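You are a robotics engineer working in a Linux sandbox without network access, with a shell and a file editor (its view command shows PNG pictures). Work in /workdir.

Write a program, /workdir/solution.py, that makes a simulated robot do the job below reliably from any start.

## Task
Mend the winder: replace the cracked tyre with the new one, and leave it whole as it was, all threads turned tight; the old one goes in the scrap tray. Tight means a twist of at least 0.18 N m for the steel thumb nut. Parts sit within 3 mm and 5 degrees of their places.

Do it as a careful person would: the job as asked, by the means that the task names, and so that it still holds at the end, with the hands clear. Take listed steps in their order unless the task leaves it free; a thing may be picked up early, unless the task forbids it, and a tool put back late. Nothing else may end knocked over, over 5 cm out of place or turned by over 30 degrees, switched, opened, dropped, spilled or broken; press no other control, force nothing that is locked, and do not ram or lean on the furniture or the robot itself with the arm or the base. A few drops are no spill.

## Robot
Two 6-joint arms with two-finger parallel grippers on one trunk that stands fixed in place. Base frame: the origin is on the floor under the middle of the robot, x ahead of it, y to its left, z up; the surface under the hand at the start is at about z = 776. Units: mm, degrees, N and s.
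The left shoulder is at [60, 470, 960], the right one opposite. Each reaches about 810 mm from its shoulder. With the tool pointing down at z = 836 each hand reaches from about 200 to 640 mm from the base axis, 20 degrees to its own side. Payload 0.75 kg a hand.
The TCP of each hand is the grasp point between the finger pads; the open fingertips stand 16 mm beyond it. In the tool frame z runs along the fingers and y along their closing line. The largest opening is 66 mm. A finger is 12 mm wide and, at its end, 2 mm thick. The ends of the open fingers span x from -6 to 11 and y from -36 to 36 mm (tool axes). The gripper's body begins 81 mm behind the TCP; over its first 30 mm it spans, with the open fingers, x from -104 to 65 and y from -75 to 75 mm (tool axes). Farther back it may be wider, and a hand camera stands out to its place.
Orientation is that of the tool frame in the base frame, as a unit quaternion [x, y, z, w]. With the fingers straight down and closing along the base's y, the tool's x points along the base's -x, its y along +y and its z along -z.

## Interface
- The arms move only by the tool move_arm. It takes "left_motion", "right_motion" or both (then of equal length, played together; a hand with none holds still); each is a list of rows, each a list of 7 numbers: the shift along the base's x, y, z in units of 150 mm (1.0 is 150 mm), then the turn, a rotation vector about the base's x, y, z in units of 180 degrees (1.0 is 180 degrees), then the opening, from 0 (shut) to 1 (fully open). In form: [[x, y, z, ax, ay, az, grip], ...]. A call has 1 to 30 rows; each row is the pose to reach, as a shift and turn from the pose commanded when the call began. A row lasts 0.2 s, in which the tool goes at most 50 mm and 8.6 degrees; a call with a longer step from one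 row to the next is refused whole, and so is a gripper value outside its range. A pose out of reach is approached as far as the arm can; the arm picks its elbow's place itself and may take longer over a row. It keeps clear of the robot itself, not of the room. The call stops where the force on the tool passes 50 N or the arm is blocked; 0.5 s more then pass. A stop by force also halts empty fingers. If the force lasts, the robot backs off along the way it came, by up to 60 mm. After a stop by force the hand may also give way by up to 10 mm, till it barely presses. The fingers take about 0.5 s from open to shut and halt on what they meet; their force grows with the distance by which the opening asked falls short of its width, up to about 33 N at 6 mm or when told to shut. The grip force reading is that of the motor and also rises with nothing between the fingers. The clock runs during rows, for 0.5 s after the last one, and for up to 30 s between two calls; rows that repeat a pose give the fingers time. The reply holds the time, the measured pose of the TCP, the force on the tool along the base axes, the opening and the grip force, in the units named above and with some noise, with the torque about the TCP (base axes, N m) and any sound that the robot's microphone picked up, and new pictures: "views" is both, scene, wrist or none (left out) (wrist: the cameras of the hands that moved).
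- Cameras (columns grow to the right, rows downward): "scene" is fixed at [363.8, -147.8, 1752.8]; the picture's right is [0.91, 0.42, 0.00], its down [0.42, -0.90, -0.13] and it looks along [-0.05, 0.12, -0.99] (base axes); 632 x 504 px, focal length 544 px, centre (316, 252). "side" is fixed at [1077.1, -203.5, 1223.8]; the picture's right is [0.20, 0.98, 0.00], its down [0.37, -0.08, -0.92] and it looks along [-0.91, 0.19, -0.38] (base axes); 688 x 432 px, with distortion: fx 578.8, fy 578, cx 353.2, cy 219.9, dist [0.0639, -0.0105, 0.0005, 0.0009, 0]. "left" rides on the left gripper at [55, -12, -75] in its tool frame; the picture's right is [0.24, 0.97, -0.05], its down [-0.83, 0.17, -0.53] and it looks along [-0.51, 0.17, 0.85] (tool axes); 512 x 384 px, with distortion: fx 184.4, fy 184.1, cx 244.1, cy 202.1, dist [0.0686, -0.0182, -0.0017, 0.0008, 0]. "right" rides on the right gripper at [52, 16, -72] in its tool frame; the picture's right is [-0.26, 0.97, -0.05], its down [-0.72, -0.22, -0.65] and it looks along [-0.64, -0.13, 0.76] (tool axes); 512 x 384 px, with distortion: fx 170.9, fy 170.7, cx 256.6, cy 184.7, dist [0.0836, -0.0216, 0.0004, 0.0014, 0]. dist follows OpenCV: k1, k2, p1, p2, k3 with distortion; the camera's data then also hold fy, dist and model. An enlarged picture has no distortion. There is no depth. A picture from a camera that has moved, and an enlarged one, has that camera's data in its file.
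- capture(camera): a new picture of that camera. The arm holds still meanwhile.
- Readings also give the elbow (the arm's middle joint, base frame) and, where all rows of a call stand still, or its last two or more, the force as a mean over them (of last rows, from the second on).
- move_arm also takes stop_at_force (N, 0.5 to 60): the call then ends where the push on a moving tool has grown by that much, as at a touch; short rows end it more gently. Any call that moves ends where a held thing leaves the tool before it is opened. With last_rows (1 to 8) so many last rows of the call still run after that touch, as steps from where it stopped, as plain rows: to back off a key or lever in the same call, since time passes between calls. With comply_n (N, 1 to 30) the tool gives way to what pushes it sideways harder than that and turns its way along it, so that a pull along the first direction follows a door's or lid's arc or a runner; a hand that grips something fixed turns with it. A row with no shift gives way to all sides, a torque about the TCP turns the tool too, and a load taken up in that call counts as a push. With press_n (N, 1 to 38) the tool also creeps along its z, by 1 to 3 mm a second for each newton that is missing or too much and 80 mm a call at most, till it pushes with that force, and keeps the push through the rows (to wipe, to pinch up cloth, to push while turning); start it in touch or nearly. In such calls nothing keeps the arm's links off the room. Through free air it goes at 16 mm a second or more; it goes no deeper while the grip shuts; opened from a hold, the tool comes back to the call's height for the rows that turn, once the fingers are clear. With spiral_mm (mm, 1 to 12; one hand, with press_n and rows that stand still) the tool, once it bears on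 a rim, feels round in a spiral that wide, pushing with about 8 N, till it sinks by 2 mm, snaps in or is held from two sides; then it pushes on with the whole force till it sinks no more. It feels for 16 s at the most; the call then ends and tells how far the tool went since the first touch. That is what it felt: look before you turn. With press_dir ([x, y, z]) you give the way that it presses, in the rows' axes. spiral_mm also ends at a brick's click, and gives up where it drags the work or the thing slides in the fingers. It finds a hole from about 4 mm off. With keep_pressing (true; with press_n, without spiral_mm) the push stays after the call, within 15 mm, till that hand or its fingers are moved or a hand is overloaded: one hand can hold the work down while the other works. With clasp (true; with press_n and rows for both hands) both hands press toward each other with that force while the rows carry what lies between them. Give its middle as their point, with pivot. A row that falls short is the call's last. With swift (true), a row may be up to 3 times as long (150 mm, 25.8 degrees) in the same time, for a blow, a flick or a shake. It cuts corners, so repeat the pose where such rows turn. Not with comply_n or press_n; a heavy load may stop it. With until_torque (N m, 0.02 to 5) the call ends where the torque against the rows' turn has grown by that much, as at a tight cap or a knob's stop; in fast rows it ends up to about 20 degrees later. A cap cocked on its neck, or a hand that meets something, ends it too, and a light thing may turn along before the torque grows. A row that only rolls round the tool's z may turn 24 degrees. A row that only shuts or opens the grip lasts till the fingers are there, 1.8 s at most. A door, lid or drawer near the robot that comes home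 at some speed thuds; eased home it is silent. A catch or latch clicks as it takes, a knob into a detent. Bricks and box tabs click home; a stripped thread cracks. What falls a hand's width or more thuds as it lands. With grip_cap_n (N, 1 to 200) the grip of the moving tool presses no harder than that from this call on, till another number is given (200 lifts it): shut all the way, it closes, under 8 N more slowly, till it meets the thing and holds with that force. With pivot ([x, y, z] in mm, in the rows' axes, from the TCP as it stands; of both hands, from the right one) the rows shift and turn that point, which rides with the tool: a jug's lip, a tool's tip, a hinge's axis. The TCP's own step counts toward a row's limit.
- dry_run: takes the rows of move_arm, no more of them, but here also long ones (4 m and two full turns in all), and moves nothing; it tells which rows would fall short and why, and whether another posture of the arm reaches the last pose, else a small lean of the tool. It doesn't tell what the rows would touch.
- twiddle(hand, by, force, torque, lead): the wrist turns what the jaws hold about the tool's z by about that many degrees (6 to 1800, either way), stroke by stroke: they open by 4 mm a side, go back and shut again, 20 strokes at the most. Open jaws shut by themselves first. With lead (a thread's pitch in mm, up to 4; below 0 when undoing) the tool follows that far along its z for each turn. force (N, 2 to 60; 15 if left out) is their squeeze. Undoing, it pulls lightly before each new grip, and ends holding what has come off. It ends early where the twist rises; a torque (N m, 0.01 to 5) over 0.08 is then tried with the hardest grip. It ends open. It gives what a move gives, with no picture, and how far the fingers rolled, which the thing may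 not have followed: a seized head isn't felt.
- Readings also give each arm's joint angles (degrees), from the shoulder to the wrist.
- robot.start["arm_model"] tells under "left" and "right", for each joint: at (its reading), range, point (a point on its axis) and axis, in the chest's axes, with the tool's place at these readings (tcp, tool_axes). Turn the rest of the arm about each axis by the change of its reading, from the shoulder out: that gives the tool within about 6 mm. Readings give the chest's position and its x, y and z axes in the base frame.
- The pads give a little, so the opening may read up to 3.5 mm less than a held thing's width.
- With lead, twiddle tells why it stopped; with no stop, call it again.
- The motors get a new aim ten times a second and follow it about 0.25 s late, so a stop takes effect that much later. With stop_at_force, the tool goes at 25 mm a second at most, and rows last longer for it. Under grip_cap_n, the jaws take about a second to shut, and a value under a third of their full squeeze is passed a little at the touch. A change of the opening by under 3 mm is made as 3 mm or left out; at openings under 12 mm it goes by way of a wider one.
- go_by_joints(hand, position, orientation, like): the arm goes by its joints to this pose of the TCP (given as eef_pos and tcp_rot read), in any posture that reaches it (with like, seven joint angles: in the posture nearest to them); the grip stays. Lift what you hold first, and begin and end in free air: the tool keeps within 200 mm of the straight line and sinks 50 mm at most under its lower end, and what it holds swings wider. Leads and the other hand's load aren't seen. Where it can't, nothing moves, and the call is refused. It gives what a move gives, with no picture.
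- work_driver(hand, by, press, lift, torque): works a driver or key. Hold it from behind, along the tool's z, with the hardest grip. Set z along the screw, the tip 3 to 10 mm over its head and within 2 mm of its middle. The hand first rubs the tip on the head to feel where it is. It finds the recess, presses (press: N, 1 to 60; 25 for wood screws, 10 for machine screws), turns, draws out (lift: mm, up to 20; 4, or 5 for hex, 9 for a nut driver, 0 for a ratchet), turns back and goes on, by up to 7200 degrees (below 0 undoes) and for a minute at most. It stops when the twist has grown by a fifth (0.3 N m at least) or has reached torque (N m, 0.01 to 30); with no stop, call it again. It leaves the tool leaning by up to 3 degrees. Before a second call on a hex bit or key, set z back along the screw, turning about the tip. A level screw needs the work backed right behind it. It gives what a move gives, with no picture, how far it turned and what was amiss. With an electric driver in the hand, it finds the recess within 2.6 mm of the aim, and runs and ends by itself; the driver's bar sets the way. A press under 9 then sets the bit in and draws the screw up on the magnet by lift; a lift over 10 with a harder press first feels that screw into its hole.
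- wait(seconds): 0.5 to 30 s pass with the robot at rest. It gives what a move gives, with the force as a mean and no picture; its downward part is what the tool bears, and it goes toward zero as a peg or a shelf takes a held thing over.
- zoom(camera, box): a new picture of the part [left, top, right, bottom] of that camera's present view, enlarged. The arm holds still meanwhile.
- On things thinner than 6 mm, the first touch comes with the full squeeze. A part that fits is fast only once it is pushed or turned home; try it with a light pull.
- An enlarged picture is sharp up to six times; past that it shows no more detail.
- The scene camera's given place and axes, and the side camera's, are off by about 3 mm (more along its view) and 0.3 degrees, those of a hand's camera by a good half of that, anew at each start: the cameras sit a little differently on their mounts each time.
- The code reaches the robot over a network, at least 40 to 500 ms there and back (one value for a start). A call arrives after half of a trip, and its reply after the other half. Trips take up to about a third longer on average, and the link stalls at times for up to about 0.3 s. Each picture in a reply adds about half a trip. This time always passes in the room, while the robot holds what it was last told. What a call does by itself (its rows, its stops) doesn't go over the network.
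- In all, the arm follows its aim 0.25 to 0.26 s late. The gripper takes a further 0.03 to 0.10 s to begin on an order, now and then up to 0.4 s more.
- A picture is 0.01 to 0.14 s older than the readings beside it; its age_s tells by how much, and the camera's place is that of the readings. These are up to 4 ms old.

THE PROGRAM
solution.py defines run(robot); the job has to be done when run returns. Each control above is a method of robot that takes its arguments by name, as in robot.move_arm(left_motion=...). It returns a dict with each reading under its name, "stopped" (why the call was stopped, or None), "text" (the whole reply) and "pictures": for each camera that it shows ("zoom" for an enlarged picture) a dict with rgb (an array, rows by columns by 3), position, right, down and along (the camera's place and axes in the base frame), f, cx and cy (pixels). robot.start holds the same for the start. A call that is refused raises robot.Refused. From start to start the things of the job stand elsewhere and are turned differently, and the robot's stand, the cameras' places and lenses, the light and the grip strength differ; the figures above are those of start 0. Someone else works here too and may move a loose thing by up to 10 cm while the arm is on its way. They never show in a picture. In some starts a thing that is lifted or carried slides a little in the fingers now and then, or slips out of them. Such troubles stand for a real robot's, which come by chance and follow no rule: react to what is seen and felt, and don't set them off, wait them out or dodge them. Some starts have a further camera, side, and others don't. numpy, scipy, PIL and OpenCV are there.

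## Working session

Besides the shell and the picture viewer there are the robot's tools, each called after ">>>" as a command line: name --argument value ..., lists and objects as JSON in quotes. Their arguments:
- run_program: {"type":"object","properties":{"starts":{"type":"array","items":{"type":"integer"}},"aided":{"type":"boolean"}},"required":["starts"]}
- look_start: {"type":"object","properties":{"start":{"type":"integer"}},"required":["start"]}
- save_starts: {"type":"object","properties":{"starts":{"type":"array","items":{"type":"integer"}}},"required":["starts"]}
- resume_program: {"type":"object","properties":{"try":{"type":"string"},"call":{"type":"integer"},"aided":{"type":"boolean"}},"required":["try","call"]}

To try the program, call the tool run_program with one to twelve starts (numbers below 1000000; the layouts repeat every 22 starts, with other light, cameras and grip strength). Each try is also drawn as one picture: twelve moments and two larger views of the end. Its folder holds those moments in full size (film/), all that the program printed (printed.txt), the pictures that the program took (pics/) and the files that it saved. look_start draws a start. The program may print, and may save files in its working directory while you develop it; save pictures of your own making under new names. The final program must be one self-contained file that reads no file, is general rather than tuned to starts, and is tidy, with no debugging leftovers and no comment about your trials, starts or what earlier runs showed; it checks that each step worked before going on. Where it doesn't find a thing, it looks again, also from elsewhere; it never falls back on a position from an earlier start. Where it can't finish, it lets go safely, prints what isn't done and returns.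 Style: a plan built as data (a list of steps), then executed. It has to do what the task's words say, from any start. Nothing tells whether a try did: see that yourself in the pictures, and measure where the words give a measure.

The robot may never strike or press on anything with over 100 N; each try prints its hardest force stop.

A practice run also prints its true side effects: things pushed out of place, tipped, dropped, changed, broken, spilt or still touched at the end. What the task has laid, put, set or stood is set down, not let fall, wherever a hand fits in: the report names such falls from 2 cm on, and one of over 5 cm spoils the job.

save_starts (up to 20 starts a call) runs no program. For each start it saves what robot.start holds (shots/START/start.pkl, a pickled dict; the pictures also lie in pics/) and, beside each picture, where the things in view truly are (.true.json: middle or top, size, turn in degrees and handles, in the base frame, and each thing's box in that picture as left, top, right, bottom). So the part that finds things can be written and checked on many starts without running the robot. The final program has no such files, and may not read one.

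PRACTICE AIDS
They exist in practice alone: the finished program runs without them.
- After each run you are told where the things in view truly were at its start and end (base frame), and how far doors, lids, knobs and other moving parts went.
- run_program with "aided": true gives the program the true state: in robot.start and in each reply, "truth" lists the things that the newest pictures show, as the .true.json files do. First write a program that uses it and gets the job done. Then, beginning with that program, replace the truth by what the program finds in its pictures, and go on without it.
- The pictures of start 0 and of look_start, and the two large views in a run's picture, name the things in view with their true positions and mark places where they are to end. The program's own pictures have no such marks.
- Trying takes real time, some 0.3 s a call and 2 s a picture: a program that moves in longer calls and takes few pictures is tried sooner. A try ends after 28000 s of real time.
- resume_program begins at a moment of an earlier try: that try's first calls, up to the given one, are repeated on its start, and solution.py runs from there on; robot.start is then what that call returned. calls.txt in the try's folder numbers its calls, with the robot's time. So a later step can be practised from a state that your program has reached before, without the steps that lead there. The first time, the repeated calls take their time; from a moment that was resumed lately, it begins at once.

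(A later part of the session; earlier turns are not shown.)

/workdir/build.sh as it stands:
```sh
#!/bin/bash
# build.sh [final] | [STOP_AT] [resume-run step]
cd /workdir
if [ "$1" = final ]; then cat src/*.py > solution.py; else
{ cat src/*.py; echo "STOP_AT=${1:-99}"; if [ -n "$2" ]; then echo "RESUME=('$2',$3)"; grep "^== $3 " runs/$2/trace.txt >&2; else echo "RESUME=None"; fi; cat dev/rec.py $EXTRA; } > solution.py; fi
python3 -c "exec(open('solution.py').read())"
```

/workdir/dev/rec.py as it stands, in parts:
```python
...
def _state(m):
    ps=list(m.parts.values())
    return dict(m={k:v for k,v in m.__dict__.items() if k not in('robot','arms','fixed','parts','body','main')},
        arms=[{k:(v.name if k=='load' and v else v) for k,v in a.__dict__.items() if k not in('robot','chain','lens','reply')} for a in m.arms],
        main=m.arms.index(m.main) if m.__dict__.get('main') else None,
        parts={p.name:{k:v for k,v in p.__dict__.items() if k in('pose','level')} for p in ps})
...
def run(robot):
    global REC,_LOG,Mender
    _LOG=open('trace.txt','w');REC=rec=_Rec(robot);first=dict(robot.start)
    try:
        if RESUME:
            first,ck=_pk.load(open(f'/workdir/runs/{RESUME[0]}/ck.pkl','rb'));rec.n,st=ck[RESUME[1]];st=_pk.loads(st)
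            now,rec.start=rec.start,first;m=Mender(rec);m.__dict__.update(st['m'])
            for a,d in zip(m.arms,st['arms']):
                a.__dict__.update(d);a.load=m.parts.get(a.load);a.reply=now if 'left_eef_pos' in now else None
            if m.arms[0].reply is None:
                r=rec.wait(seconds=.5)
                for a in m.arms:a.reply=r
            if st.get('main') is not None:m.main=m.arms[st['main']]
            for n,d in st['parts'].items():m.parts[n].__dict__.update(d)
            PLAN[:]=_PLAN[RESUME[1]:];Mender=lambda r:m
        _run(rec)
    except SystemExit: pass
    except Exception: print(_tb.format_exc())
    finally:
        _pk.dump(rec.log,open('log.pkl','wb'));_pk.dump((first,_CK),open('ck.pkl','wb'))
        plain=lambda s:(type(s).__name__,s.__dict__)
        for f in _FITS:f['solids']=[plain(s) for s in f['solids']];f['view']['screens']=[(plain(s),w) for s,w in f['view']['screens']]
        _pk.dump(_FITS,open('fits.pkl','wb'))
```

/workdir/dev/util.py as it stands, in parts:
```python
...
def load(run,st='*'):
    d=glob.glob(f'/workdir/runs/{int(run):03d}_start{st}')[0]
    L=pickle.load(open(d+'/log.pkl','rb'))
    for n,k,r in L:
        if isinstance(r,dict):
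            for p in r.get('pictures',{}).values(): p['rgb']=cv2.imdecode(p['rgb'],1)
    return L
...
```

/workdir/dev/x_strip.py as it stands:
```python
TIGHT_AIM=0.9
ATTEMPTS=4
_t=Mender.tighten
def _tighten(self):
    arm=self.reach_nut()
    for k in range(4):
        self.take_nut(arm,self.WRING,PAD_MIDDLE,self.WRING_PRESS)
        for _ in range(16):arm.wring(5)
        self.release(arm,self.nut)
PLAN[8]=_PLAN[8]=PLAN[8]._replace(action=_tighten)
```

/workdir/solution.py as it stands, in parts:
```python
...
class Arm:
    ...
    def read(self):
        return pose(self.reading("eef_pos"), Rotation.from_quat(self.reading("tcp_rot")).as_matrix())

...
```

>>> run_program --starts '[2,8,12,15]' --aided true

```text
start 2: the program ran to its end; ended at 0 s after 0 calls; force stops 0; side effects: none; picture: runs/019_start2/film.png
truly, at the start (base frame, mm): table bobbin winder middle [461.0, -22.0, 812.0], turned -104.0 degrees; new tyre middle [469.0, -190.0, 792.0], turned -176.0 degrees; brass clamp disc middle [458.0, -33.0, 832.0], turned -104.0 degrees; steel thumb nut middle [458.0, -33.0, 844.0], turned -104.0 degrees; cracked tyre middle [458.0, -33.0, 823.0], turned -104.0 degrees; scrap top [521.0, 194.0, 783.0], turned -106.0 degrees; spare tyre board middle [472.0, -250.0, 783.0], turned -119.0 degrees; scrap tray middle [521.0, 194.0, 791.0], turned -106.0 degrees
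truly, at the end (base frame, mm): table bobbin winder middle [461.0, -22.0, 812.0], turned -104.0 degrees; new tyre middle [469.0, -190.0, 792.0], turned -176.0 degrees; brass clamp disc middle [458.0, -33.0, 832.0], turned -104.0 degrees; steel thumb nut middle [458.0, -33.0, 844.0], turned -104.0 degrees; cracked tyre middle [458.0, -33.0, 823.0], turned -104.0 degrees; scrap top [521.0, 194.0, 783.0], turned -106.0 degrees; spare tyre board middle [472.0, -250.0, 783.0], turned -119.0 degrees; scrap tray middle [521.0, 194.0, 791.0], turned -106.0 degrees
Traceback (most recent call last):
  File "solution.py", line 1774, in run
    _run(rec)
    ~~~~^^^^^
  File "solution.py", line 1668, in run
    if not carry_out(mender, step):
           ~~~~~~~~~^^^^^^^^^^^^^^
  File "solution.py", line 1748, in carry_out
    _CK[i]=(REC.n,_pk.dumps(_state(m)));_log(f'== {i} {step.what} call {REC.n}');t=_time.process_time()
                  ~~~~~~~~~^^^^^^^^^^^
_pickle.PicklingError: Can't pickle <class '<run_path>.Part'>: import of module '<run_path>' failed

start 8: the program ran to its end; ended at 0 s after 0 calls; force stops 0; side effects: none; picture: runs/019_start8/film.png
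truly, at the start (base frame, mm): table bobbin winder middle [380.0, 51.0, 810.0], turned -91.0 degrees; new tyre middle [422.0, -180.0, 790.0], turned 19.0 degrees; brass clamp disc middle [379.0, 39.0, 831.0], turned -91.0 degrees; steel thumb nut middle [379.0, 39.0, 843.0], turned -91.0 degrees; cracked tyre middle [379.0, 39.0, 822.0], turned -91.0 degrees; scrap top [452.0, 255.0, 780.0], turned 176.0 degrees; scrap tray middle [452.0, 255.0, 787.0], turned 176.0 degrees; spare tyre board middle [462.0, -175.0, 780.0], turned -96.0 degrees; steel washer middle [739.0, 41.0, 778.0], turned 127.0 degrees; dotted tie cloth middle [669.0, 508.0, 789.0], its own corners [[506.0, 605.0, 789.0], [539.0, 384.0, 789.0], [816.0, 421.0, 789.0], [784.0, 641.0, 792.0]], 100% lying open
truly, at the end (base frame, mm): table bobbin winder middle [380.0, 51.0, 810.0], turned -91.0 degrees; new tyre middle [422.0, -180.0, 790.0], turned 19.0 degrees; brass clamp disc middle [379.0, 39.0, 831.0], turned -91.0 degrees; steel thumb nut middle [379.0, 39.0, 843.0], turned -91.0 degrees; cracked tyre middle [379.0, 39.0, 822.0], turned -91.0 degrees; scrap top [452.0, 255.0, 780.0], turned 176.0 degrees; scrap tray middle [452.0, 255.0, 787.0], turned 176.0 degrees; spare tyre board middle [462.0, -175.0, 780.0], turned -96.0 degrees; steel washer middle [739.0, 41.0, 778.0], turned 127.0 degrees; dotted tie cloth middle [669.0, 508.0, 789.0], its own corners [[506.0, 605.0, 789.0], [539.0, 384.0, 789.0], [816.0, 421.0, 789.0], [784.0, 641.0, 792.0]], 100% lying open
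Traceback (most recent call last):
  File "solution.py", line 1774, in run
    _run(rec)
    ~~~~^^^^^
  File "solution.py", line 1668, in run
    if not carry_out(mender, step):
           ~~~~~~~~~^^^^^^^^^^^^^^
  File "solution.py", line 1748, in carry_out
    _CK[i]=(REC.n,_pk.dumps(_state(m)));_log(f'== {i} {step.what} call {REC.n}');t=_time.process_time()
                  ~~~~~~~~~^^^^^^^^^^^
_pickle.PicklingError: Can't pickle <class '<run_path>.Part'>: import of module '<run_path>' failed

start 12: the program ran to its end; ended at 0 s after 0 calls; force stops 0; side effects: none; picture: runs/019_start12/film.png
truly, at the start (base frame, mm): table bobbin winder middle [418.0, 9.0, 813.0], turned -83.0 degrees; new tyre middle [403.0, -160.0, 793.0], turned 69.0 degrees; brass clamp disc middle [419.0, -3.0, 835.0], turned -83.0 degrees; steel thumb nut middle [419.0, -3.0, 846.0], turned -83.0 degrees; cracked tyre middle [419.0, -3.0, 825.0], turned -83.0 degrees; scrap top [448.0, 184.0, 784.0], turned -84.0 degrees; spare tyre board middle [428.0, -194.0, 784.0], turned -93.0 degrees; scrap tray middle [448.0, 184.0, 790.0], turned -84.0 degrees
truly, at the end (base frame, mm): table bobbin winder middle [418.0, 9.0, 813.0], turned -83.0 degrees; new tyre middle [403.0, -160.0, 793.0], turned 69.0 degrees; brass clamp disc middle [419.0, -3.0, 835.0], turned -83.0 degrees; steel thumb nut middle [419.0, -3.0, 846.0], turned -83.0 degrees; cracked tyre middle [419.0, -3.0, 825.0], turned -83.0 degrees; scrap top [448.0, 184.0, 784.0], turned -84.0 degrees; spare tyre board middle [428.0, -194.0, 784.0], turned -93.0 degrees; scrap tray middle [448.0, 184.0, 790.0], turned -84.0 degrees
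Traceback (most recent call last):
  File "solution.py", line 1774, in run
    _run(rec)
    ~~~~^^^^^
  File "solution.py", line 1668, in run
    if not carry_out(mender, step):
           ~~~~~~~~~^^^^^^^^^^^^^^
  File "solution.py", line 1748, in carry_out
    _CK[i]=(REC.n,_pk.dumps(_state(m)));_log(f'== {i} {step.what} call {REC.n}');t=_time.process_time()
                  ~~~~~~~~~^^^^^^^^^^^
_pickle.PicklingError: Can't pickle <class '<run_path>.Part'>: import of module '<run_path>' failed

start 15: the program ran to its end; ended at 0 s after 0 calls; force stops 0; side effects: none; picture: runs/019_start15/film.png
truly, at the start (base frame, mm): table bobbin winder middle [476.0, 76.0, 804.0], turned -85.0 degrees; new tyre middle [582.0, 181.0, 785.0], turned 131.0 degrees; brass clamp disc middle [477.0, 64.0, 824.0], turned -85.0 degrees; steel thumb nut middle [477.0, 64.0, 835.0], turned -85.0 degrees; cracked tyre middle [477.0, 64.0, 815.0], turned -85.0 degrees; scrap top [461.0, -124.0, 776.0], turned -104.0 degrees; scrap tray middle [461.0, -124.0, 784.0], turned -104.0 degrees; spare tyre board middle [609.0, 232.0, 776.0], turned -87.0 degrees; steel ruler middle [634.0, -347.0, 773.0], turned 117.0 degrees
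truly, at the end (base frame, mm): table bobbin winder middle [476.0, 76.0, 804.0], turned -85.0 degrees; new tyre middle [582.0, 181.0, 785.0], turned 131.0 degrees; brass clamp disc middle [477.0, 64.0, 824.0], turned -85.0 degrees; steel thumb nut middle [477.0, 64.0, 835.0], turned -85.0 degrees; cracked tyre middle [477.0, 64.0, 815.0], turned -85.0 degrees; scrap top [461.0, -124.0, 776.0], turned -104.0 degrees; scrap tray middle [461.0, -124.0, 784.0], turned -104.0 degrees; spare tyre board middle [609.0, 232.0, 776.0], turned -87.0 degrees; steel ruler middle [634.0, -347.0, 773.0], turned 117.0 degrees
Traceback (most recent call last):
  File "solution.py", line 1774, in run
    _run(rec)
    ~~~~^^^^^
  File "solution.py", line 1668, in run
    if not carry_out(mender, step):
           ~~~~~~~~~^^^^^^^^^^^^^^
  File "solution.py", line 1748, in carry_out
    _CK[i]=(REC.n,_pk.dumps(_state(m)));_log(f'== {i} {step.what} call {REC.n}');t=_time.process_time()
                  ~~~~~~~~~^^^^^^^^^^^
_pickle.PicklingError: Can't pickle <class '<run_path>.Part'>: import of module '<run_path>' failed
```

```bash
cd /workdir && python3 - <<'E'
def sub(f,a,b):
    s=open(f).read(); assert a in s,(f,a); open(f,'w').write(s.replace(a,b))
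f='dev/rec.py'
sub(f,"'parts','body','main')},","'parts','body','main','nut')},fixed={k:{a:b for a,b in v.__dict__.items() if a not in('smooth','png')} for k,v in m.fixed.items()},")
sub(f,"            if st.get('main')","            for k,d in st['fixed'].items():m.fixed[k].__dict__.update(d);m.fixed[k].smooth=cv2.GaussianBlur(d['rgb'].astype(np.float32),(0,0),.8)\n            if st.get('main')")
E
cat > dev/smoke.py <<'E'
import pickle,runpy,os
os.makedirs('/tmp/sm',exist_ok=True);os.chdir('/tmp/sm')
S=pickle.load(open('/workdir/shots/0/start.pkl','rb'))
class R:
    start=S
    class Refused(Exception):pass
    def __getattr__(s,n):return lambda **k:{**S,'stopped':None,'pictures':{**S['pictures'],'zoom':S['pictures'][k.get('camera','scene')]}}
g=runpy.run_path('/workdir/solution.py');g['run'].__globals__['ATTEMPTS']=1;g['run'](R())
E
EXTRA=dev/x_strip.py ./build.sh; time python3 dev/smoke.py
```

```text
unscrew the thumb nut: the winder is not where it was
Not done: unscrew the thumb nut; lay the thumb nut aside; lay the clamp disc aside; put the cracked tyre in the scrap tray; fit the new tyre; put the clamp disc back; screw the thumb nut on; tighten the thumb nut; look the work over
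real	0m5.925s
user	0m6.360s
sys	0m0.216s
```

```bash
cd /workdir && ls && wc -l src/* dev/* solution.py && cat build.sh
```

```text
build.sh
dev
m.png
mont.py
old
pics
runs
shots
show.py
solution.py
src
start0
    56 src/00_head.py
    66 src/10_geom.py
   276 src/20_fit.py
    97 src/25_shapes.py
    96 src/28_chart.py
    72 src/30_chain.py
   269 src/35_arm.py
   275 src/40_bench.py
   465 src/50_job.py
    12 dev/an1.py
    13 dev/an2.py
    26 dev/an3.py
    16 dev/an4.py
    30 dev/an5.py
    13 dev/an6.py
    29 dev/bundle.py
    14 dev/c1.py
    13 dev/c2.py
   471 dev/cal.pkl
    20 dev/e1.py
    25 dev/e2.py
     7 dev/ev.py
    26 dev/f1.py
    23 dev/fv.py
    38 dev/kin.py
    20 dev/lay.py
    31 dev/m1.py
    11 dev/m2.py
    18 dev/m3.py
    29 dev/m4.py
   108 dev/rec.py
     8 dev/smoke.py
    23 dev/stiff.py
    19 dev/tight.py
    18 dev/tri.py
    26 dev/util.py
    19 dev/x.py
    10 dev/x_strip.py
    18 dev/xc.py
  1792 solution.py
  4598 total
#!/bin/bash
# build.sh [final] | [STOP_AT] [resume-run step]
cd /workdir
if [ "$1" = final ]; then cat src/*.py > solution.py; else
{ cat src/*.py; echo "STOP_AT=${1:-99}"; if [ -n "$2" ]; then echo "RESUME=('$2',$3)"; grep "^== $3 " runs/$2/trace.txt >&2; else echo "RESUME=None"; fi; cat dev/rec.py $EXTRA; } > solution.py; fi
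python3 -c "exec(open('solution.py').read())"
```

```bash
cd /workdir && cat src/00_head.py src/10_geom.py src/20_fit.py src/25_shapes.py
```

```text
"""Mend the bobbin winder: swap its cracked tyre for the new one and tighten the thumb nut again.

Things are found by fitting their outlines to pictures. The winder doubles as the hands' spirit
level: each sight of it corrects the tilt and height that an arm's motors report.
Units are mm, degrees, N and N m; poses are 4 x 4 matrices in the base frame.
"""
import itertools
from collections import namedtuple
from functools import lru_cache, partial

import cv2
import numpy as np
from numpy.linalg import inv, norm
from scipy import ndimage
from scipy.spatial import ConvexHull
from scipy.spatial.transform import Rotation

UP = np.array([0.0, 0.0, 1.0])
LEFT = np.array([0.0, 1.0, 0.0])
DOWN = np.diag([-1.0, 1.0, -1.0])

# Pictures
OPPONENT = np.array([[1 / 3, 1, 1], [1 / 3, 0, -1], [1 / 3, -1, 0]], np.float32)
ANY, BLUE, RED, BLACK = (0, 0, 0), (0, 1, 0), (0, 0, -1), (1, 0, 0)
EDGE_SLOPE = 0.02
NARROW = (5, 4, 3, 2, 2, 1.5)
WIDE = (14, 11, 9, 7) + NARROW
SURE = 0.6                  # share of an outline that must lie on edges

# Hand
FINGERTIP = 16.0
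PAD_MIDDLE = 3.5            # the pads' middle lies this far off the wrist's axis
ON_AXIS = 1.0               # the least offset at which they still hold a part
WIDE_OPEN = 66.0
LEANS = range(-36, 45, 4)   # at these the hand's body stays clear of the table
ROLLS = range(-160, 161, 8)
DETOUR = 150.0              # awkwardness at which a part is rather laid by and taken anew
HOPELESS = 1600.0
FRICTION_DOWN = 6.0         # what the joints' friction adds to the force reading
FRICTION_UP = 9.0

# Work
TABLE_GUESS = 776.0
ALOFT = 104.0               # height of the TCP over the table at which a load clears the winder
SPOOL = (-82.4, 21.1)
HUB_TOP = 46.0
STUD_TOP = 64.8
PITCH = 0.8
TIGHT = 0.18
TIGHT_AIM = 0.33

Fit = namedtuple("Fit", "pose support shares count")


class Setback(Exception):
    """A step went wrong in a way that another attempt may put right."""


# ---------------------------------------------------------------- poses

def turn(axis, degrees):
    return cv2.Rodrigues(np.asarray(axis, float) * np.radians(degrees))[0]


def rotvec(R):
    """The rotation vector of a matrix, in degrees."""
    return Rotation.from_matrix(R).as_rotvec(degrees=True)


def pose(position=(0, 0, 0), R=None):
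    T = np.eye(4)
    T[:3, 3] = position
    if R is not None:
        T[:3, :3] = R
    return T


def apply(T, points):
    return np.asarray(points, float) @ T[:3, :3].T + T[:3, 3]


def unit(v):
    v = np.asarray(v, float)
    return v / np.maximum(norm(v, axis=-1, keepdims=True), 1e-9)


def wrap(degrees):
    return (degrees + 180.0) % 360.0 - 180.0


def heading(v):
    return np.degrees(np.arctan2(v[1], v[0]))


def cross(a, b):
    return np.array([a[1] * b[2] - a[2] * b[1], a[2] * b[0] - a[0] * b[2], a[0] * b[1] - a[1] * b[0]])


def swing(a, b):
    """The shortest rotation that takes direction a to direction b."""
    return turn(unit(cross(a, b)), angle(a, b))


def angle(a, b):
    return np.degrees(np.arctan2(norm(cross(a, b)), np.dot(a, b)))


def difference(goal, now):
    """The shift and turn from one pose to another."""
    return np.r_[goal[:3, 3] - now[:3, 3], rotvec(goal[:3, :3] @ now[:3, :3].T)]


def displaced(T, change):
    return pose(T[:3, 3] + change[:3], turn(change[3:], 1) @ T[:3, :3])


def raised(T, height):
    return pose(height * UP) @ T


def sized(T, factor):
    return T @ np.diag([factor, factor, factor, 1.0])


# ---------------------------------------------------------------- pictures and outline fitting

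class View:
    """A picture with its camera, and the bodies (solid, pose) that screen part of it."""

    def __init__(self, picture, screens=()):
        self.rgb = np.asarray(picture["rgb"])
        self.size = np.array(self.rgb.shape[1::-1])
        self.eye = np.array(picture["position"], float)
        axes = np.array([picture["right"], picture["down"], picture["along"]], float).T
        self.R = Rotation.from_matrix(axes).as_matrix()
        self.f = np.array([picture["f"], picture.get("fy", picture["f"])], float)
        self.centre = np.array([picture["cx"], picture["cy"]], float) - 0.5
        self.dist = np.array(picture.get("dist", np.zeros(5)), float)
        self.screens = list(screens)
        self.smooth = cv2.GaussianBlur(self.rgb.astype(np.float32), (0, 0), 0.8)

    def project(self, points):
        c = (np.asarray(points, float) - self.eye) @ self.R
        depth = np.maximum(c[..., 2], 1e-3)
        x, y = c[..., 0] / depth, c[..., 1] / depth
        k1, k2, p1, p2, k3 = self.dist
        r2 = np.minimum(x * x + y * y, 3.0)
        gain = 1 + r2 * (k1 + r2 * (k2 + r2 * k3))
        bend = 2 * np.clip(p1 * y + p2 * x, -0.1, 0.1)
        uv = np.stack([x * (gain + bend) + p2 * r2, y * (gain + bend) + p1 * r2], -1)
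        return uv * self.f + self.centre

    def inside(self, uv, margin=3):
        return np.all((uv > margin) & (uv < self.size - 1 - margin), axis=-1)

    def shows(self, points):
        shown = self.inside(self.project(points))
        for solid, where in self.screens:
            shown[shown] = ~solid.hides(apply(inv(where), points[shown]), apply(inv(where), self.eye))
        return shown

    def pixels_per_mm(self, point):
        return self.f[0] / max((point - self.eye) @ self.R[:, 2], 1.0)

    def sample(self, uv):
        uv = np.clip(uv, -1e4, 1e4).astype(np.float32)
        return cv2.remap(self.smooth, uv[..., 0], uv[..., 1], cv2.INTER_LINEAR,
                         borderMode=cv2.BORDER_REPLICATE)


def log_colour(rgb):
    """Brightness, warmth and redness on a log scale, where light and colour cast only add a constant."""
    return np.log(np.asarray(rgb, np.float32) + 20) @ OPPONENT


class Solid:
    """A convex body, perhaps with a bore.

    Its edges are rows of point, tangent and two face normals. Its contrast, where known, is
    the change of log colour on leaving it across its outline.
    """
    bore = 0.0
    rounding = 0.0
    creases = False
    contrast = ANY

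    def flanks(self, eye):
        return np.zeros((0, 3)), np.zeros((0, 3))

    def outline(self, eye):
        """Points and tangents of the edges that show from the eye."""
        point, tangent, a, b = np.moveaxis(self.edges, 1, 0)
        sight = unit(eye - point)
        facing_a, facing_b = (a * sight).sum(1) > 0, (b * sight).sum(1) > 0
        rim = facing_a != facing_b
        out = unit(np.cross(tangent, sight))
        flip = np.where((out * (a + b)).sum(1) < 0, -1.0, 1.0)[:, None]
        out, tangent = out * flip, tangent * flip
        point = point + self.rounding * (np.where(rim[:, None], out, unit(a + b)) - a - b)
        keep = rim | (facing_a & facing_b & self.creases)
        flank, along = self.flanks(eye)
        return np.vstack([point[keep], flank]), np.vstack([tangent[keep], along])

    def hides(self, points, eye):
        way = eye - points
        room = self.offsets - 0.15 - 0.45 * self.rounding - points @ self.normals.T
        rate = way @ self.normals.T
        at = room / np.where(np.abs(rate) < 1e-9, 1e-9, rate)
        enter = np.where(rate <= -1e-9, at, 0).max(1).clip(0)
        leave = np.where(rate > -1e-9, at, 1).min(1).clip(max=1)
        hit = enter < leave
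        if self.bore:
            ends = [norm((points + t[:, None] * way)[:, :2] - self.at, axis=1) for t in (enter, leave)]
            hit &= np.maximum(*ends) > self.bore + 0.15 + 0.45 * self.rounding
        return hit


class Drum(Solid):
    """An upright cylinder or ring."""

    def __init__(self, radius, foot, top, at=(0, 0), bore=0.0, rounding=0.0, creases=False, contrast=ANY):
        self.radius, self.foot, self.top, self.at = radius, foot, top, np.array(at, float)
        self.bore, self.rounding, self.creases, self.contrast = bore, rounding, creases, contrast
        edges = []
        for r, side in [(radius, 1)] + [(bore, -1)] * (bore > 0):
            out = circle(int(12 + 3 * r))
            for z, face in ((top, UP), (foot, -UP)):
                edges.append(np.stack([out * r + [*at, z], np.cross(UP, out), out * side, out * 0 + face], 1))
        self.edges = np.vstack(edges)
        out = circle(40)
        self.normals = np.vstack([out, UP, -UP])
        self.offsets = np.r_[radius + out[:, :2] @ self.at, top, -foot]

    def flanks(self, eye):
        towards = eye[:2] - self.at
        if norm(towards) < 1.2 * self.radius:
            return super().flanks(eye)
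        spread = np.degrees(np.arccos(self.radius / norm(towards)))
        heights = np.arange(self.foot + self.rounding + 1, self.top - self.rounding, 2.5)
        points = [turn(UP, heading(towards) + s * spread)[:, 0] * self.radius + [*self.at, z]
                  for s in (-1, 1) for z in heights]
        return np.reshape(points, (-1, 3)), np.repeat([-UP, UP], len(heights), axis=0)


class Block(Solid):
    def __init__(self, low, high, rounding=0.0, pitch=3.0, contrast=ANY):
        self.rounding, self.contrast = rounding, contrast
        self.low, self.high = np.array(low, float), np.array(high, float)
        axes, edges = np.eye(3), []
        for i, s, t in itertools.product(range(3), (-1, 1), (-1, 1)):
            j, k = (i + 1) % 3, (i + 2) % 3
            for along in np.arange(low[i] + rounding + 1, high[i] - rounding - 0.5, pitch):
                point = np.where(s * axes[j] + t * axes[k] > 0, self.high, self.low)
                point[i] = along
                edges.append([point, axes[i], s * axes[j], t * axes[k]])
        self.edges = np.array(edges)
        self.normals = np.vstack([axes, -axes])
        self.offsets = np.r_[self.high, -self.low]


class Hull(Solid):
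    """A body without an outline: it only hides things or stands in their way."""
    edges = np.zeros((0, 4, 3))

    def __init__(self, corners):
        planes = ConvexHull(corners).equations
        self.normals, self.offsets = planes[:, :3], -planes[:, 3]

    def distance(self, points):
        return (points @ self.normals.T - self.offsets).max(1).min()


class Taper(Hull):
    """The body between two polygons, of which the first is its free end."""

    def __init__(self, end, root, contrast):
        end, root = np.array(end, float), np.array(root, float)
        super().__init__(np.vstack([end, root]))
        self.contrast = contrast
        sides = unit(np.cross(np.roll(root, -1, 0) - root, root - end))
        sides *= np.sign(((root - root.mean(0)) * sides).sum(1))[:, None]
        cap = unit(end.mean(0) - root.mean(0))
        lines = [(end[i], root[i], sides[i - 1], sides[i]) for i in range(len(end))]
        lines += [(end[i - 1], end[i], sides[i - 1], cap) for i in range(len(end))]
        self.edges = np.array([[p + d * unit(q - p), unit(q - p), a, b]
                               for p, q, a, b in lines for d in np.arange(0.8, norm(q - p) - 0.5, 0.8)])


def circle(count):
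    a = np.arange(count) * 2 * np.pi / count
    return np.stack([np.cos(a), np.sin(a), 0 * a], 1)


def visible_outline(view, solids, T):
    """The outline points of a body at pose T that the view shows: points, tangents, solid numbers."""
    eye = apply(inv(T), view.eye)
    parts = [solid.outline(eye) for solid in solids]
    points, tangents = (np.vstack([part[i] for part in parts]) for i in (0, 1))
    owner = np.concatenate([np.full(len(part[0]), i) for i, part in enumerate(parts)])
    keep = view.shows(apply(T, points))
    for solid in solids:
        keep &= ~solid.hides(points, eye)
    return points[keep], tangents[keep], owner[keep]


def in_picture(view, T, points, tangents):
    """Pixels of outline points, and the outline's outward normals there."""
    uv = view.project(apply(T, points))
    along = unit(view.project(apply(T, points + 0.2 * tangents)) - uv)
    return uv, along[:, ::-1] * [-1, 1]


def edge_offsets(view, uv, normals, contrasts, reach):
    """For each outline pixel the way along its normal to the likeliest edge, and that edge's weight."""
    steps = np.arange(-int(2 * reach) - 3, int(2 * reach) + 4)
    line = uv[:, None] + steps[None, :, None] * normals[:, None]
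    beside = (normals[:, ::-1] * [1, -1])[:, None]
    profile = sum(view.sample(line + k * beside) for k in (-1.2, 0, 1.2)) / 3
    level = ndimage.maximum_filter1d(profile, 9, axis=1) + ndimage.minimum_filter1d(profile, 9, axis=1) + 40
    change = (profile[:, 2:] - profile[:, :-2]) / level[:, 1:-1] @ OPPONENT
    slope = np.where(contrasts.any(1)[:, None], np.einsum("psk,pk->ps", change, contrasts).clip(0),
                     norm(change, axis=2))
    before, here, after = slope[:, :-2], slope[:, 1:-1], slope[:, 2:]
    steps = steps[2:-2]
    weight = here ** 2 / (here ** 2 + EDGE_SLOPE ** 2) * ((here >= before) & (here > after))
    best = np.argmax(weight * here ** 0.3 * np.exp(-0.5 * (steps / reach) ** 2), axis=1)
    pick = np.arange(len(uv)), best
    bulge = np.maximum(2 * here[pick] - before[pick] - after[pick], 1e-6)
    return steps[best] + np.clip((after[pick] - before[pick]) / (2 * bulge), -0.5, 0.5), weight[pick]


def edge_directions(colour, faint):
    """Cosine and sine of twice the slope's direction, fading out where the slope is faint."""
    gx, gy = (cv2.Sobel(colour, cv2.CV_32F, *order, scale=1 / 8) for order in ((1, 0), (0, 1)))
    xx, xy, yy = (gx * gx).sum(2), (gx * gy).sum(2), (gy * gy).sum(2)
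    return np.dstack([xx - yy, 2 * xy]) / (xx + yy + faint ** 2)[..., None]


def likely_shifts(view, solids, T, radius, count):
    """Poses, shifted across the view by up to the radius, where the outline lies best on edges."""
    points, tangents, _ = visible_outline(view, solids, T)
    if len(points) < 12:
        return [T]
    every = max(1, len(points) // 300)
    uv, normals = in_picture(view, T, points[::every], tangents[::every])
    scale = view.pixels_per_mm(apply(T, points.mean(0)))
    step = max(1.0, radius * scale / 22)
    colour = cv2.GaussianBlur(log_colour(view.smooth), (0, 0), 0.4 * step)
    fields = cv2.GaussianBlur(edge_directions(colour, EDGE_SLOPE), (0, 0), 0.7 * step + 0.5)
    span = np.arange(-radius * scale, radius * scale + 0.1, step)
    shifts = np.stack(np.meshgrid(span, span), -1)
    spots = (uv[:, None] + shifts.reshape(1, -1, 2)).astype(np.float32)
    found = cv2.remap(fields, spots[..., 0], spots[..., 1], cv2.INTER_LINEAR)
    wanted = np.stack([normals[:, 0] ** 2 - normals[:, 1] ** 2, 2 * normals[:, 0] * normals[:, 1]], 1)
    score = np.einsum("psk,pk->s", found, wanted).reshape(shifts.shape[:2])
    peaks = score == ndimage.maximum_filter(score, 5)
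    best = shifts[peaks][np.argsort(-score[peaks])[:count]]
    return [pose(view.R[:, :2] @ shift / scale) @ T for shift in best]


def refine(view, solids, T, freedom, reaches):
    """Move a body's pose until its outline lies on the picture's edges.

    freedom holds the spreads that the pose is allowed: three shifts in mm along the body's
    axes, three turns in degrees about them, and its size in percent.
    """
    freedom, moved = np.maximum(freedom, 1e-4), np.zeros(7)
    contrasts = np.array([solid.contrast for solid in solids], float)

    def changed(d):
        return T @ pose(d[:3], turn(d[3:6], 1) * (1 + d[6] / 100))

    for reach in reaches:
        points, tangents, owner = visible_outline(view, solids, T)
        if len(points) < 12:
            return Fit(T, 0.0, np.zeros(len(solids)), 0)
        uv, normals = in_picture(view, T, points, tangents)
        offset, weight = edge_offsets(view, uv, normals, contrasts[owner], reach)
        J = np.stack([((view.project(apply(changed(0.01 * e), points)) - uv) * normals).sum(1) / 0.01
                      for e in np.eye(7)], 1)
        d = np.zeros(7)
        for spread in (1.0, 0.6, 0.4, 0.4):
            w = weight / (1 + ((offset - J @ d) / (spread * reach)) ** 2) ** 2 / reach ** 2
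            d = np.linalg.solve((J.T * w) @ J + np.diag(freedom ** -2.0),
                                (J.T * w) @ offset - moved / freedom ** 2)
        T, moved = changed(d), moved + d
    good = weight * np.exp(-0.5 * ((offset - J @ d) / 1.2) ** 2)
    shares = np.bincount(owner, good, len(solids)) / np.maximum(np.bincount(owner, None, len(solids)), 8)
    return Fit(T, good.mean(), shares, len(points))


def fit(view, solids, T, freedom, search=0.0, tries=3):
    """The best fit of a body to a view, from a guess that may be off by the search radius."""
    fits = [refine(view, solids, T, freedom, NARROW)]
    if search:
        fits += [refine(view, solids, guess, freedom, reaches)
                 for guess in likely_shifts(view, solids, T, search, tries) for reaches in (NARROW, WIDE)]
    return max(fits, key=lambda f: f.support)


# ---------------------------------------------------------------- shapes
# Nominal sizes in mm; the common size factor is measured. The winder's frame stands on the table
# under the spindle, with x towards the motor. A part's frame is in the middle of its underside.

def winder_body():
    return [Block((-102.4, -47.8, 0), (79.4, 47.8, 16.4), rounding=3.6, contrast=BLUE),
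            Block((22.8, -30.8, 5), (74.6, 30.8, 33), rounding=8, pitch=6),
            Block((53.6, -9.45, 33), (64.9, 9.45, 34.7), rounding=0.3, pitch=1.5, contrast=RED),
            Drum(3.85, 33, 45.7, (27.85, 0), creases=True),
            Drum(13.4, 51.1, 54.6, SPOOL),
            Drum(12.2, 19.9, 51.1, SPOOL, creases=True),
            Drum(13.4, 16.4, 19.9, SPOOL),
            Drum(7.6, 30.7, 31.7, (-78.6, -27))]


def spindle_shape():
    return [Drum(18.1, 33.4, 37.5, rounding=0.3), Drum(13.75, 34, 46, rounding=1.3),
            Drum(2.55, 40, 64.8, rounding=1.8)]


def tyre_shape(contrast):
    return [Drum(23.05, 0.1, 10.5, bore=14.3, rounding=1.9, contrast=contrast)]


def disc_shape():
    return [Drum(18, 0, 8.7, bore=3.5, rounding=0.6, creases=True)]


def nut_shape():
    return [Drum(12.5, 3, 13.2, rounding=1.8), Drum(3.25, 13.1, 13.3), Drum(7, 0, 3, bore=3.25, creases=True)]


def can(radius, foot, top):
    return Hull(np.vstack([circle(20) * radius + z * UP for z in (foot, top)]))


def finger_shape(opening):
    sections = [(18, 6, 4), (-30, 17, 23), (-60, 22, 32), (-85, 22, 32)]
    return [Hull([(x * half, side * (opening / 2 + y), z)
                  for z, half, thickness in sections for x in (-1, 1) for y in (-2, thickness)])
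            for side in (-1, 1)]


def fingertip_shape(opening):
    def section(side, back, front, inner, outer, z):
        return [(x, side * (opening / 2 + y), z)
                for x, y in ((back, inner), (front, inner), (front, outer), (back, outer))]
    return [Taper(section(side, -1.3, 8.55, 0.1, 1.9, FINGERTIP), section(side, -10.2, 14.0, 2.45, 12.7, -10), BLACK)
            for side in (-1, 1)]


def hand_shape(shut, opening):
    """The room that the hand takes up while its fingers go from one width to another."""
    sections = [(FINGERTIP, -1.5, 8.7, 2), (-10, -10.5, 14, 13), (-50, -20, 22, 32), (-81, -22, 22, 32)]
    fingers = [Hull([(x, side * y, z) for z, back, front, thickness in sections
                     for x in (back, front) for y in (shut / 2, opening / 2 + thickness)]) for side in (-1, 1)]
    body = Hull(list(itertools.product((-110, 65), (-75, 75), (-81, -200))))
    camera = Hull(list(itertools.product((35, 75), (-35, 35), (-58, -90))))
    return fingers + [body, camera]


class Part:
    """A loose part, and what is known of where it is. It is gripped by the first drum of its shape."""

    def __init__(self, name, shape, tint, seat, entry, mounted=True):
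        rim = shape[0]
        self.name, self.shape, self.tint = name, shape, np.array(tint)
        self.radius, self.height, self.thickness = rim.radius, rim.top, rim.top - rim.foot
        self.middle = UP * (rim.top + rim.foot) / 2
        self.reversible = len(shape) == 1
        self.seat, self.entry = seat, entry     # its underside's level when home, and where it meets its guide
        self.level = seat if mounted else None  # its present level on the spindle
        self.pose = None                        # where it lies when it is off the spindle

    def cover(self, level=0.0):
        return can(self.radius + 1, level, level + self.height + 0.5)

    def rise(self, R):
        """How high its middle is over its lowest point when it is turned so."""
        return max(drum.radius * norm(R[:2, 2]) + (self.middle[2] - z) * R[2, 2]
                   for drum in self.shape for z in (drum.foot, drum.top))

    def centred(self, point, R):
        return pose(point, R) @ pose(-self.middle)

    def ways_to_lie(self):
        tilts = (0, 30, 60, 90) if self.reversible else (0, 35, 65, 90, 115, 145, 180)
        return [turn(axis, tilt) for tilt in tilts for axis in circle(int(1 + 11 * np.sin(np.radians(tilt))))]


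def parts_list():
    return [Part("thumb nut", nut_shape(), (-0.15, -0.05, 0.0), 56.1, STUD_TOP),
            Part("clamp disc", disc_shape(), (-0.45, 0.85, 0.25), 47.9, STUD_TOP),
            Part("cracked tyre", tyre_shape(ANY), (-0.5, 0.5, 0.22), 37.3, HUB_TOP),
            Part("new tyre", tyre_shape(BLACK), (-1.0, 0.0, 0.03), 37.3, HUB_TOP, mounted=False)]
```

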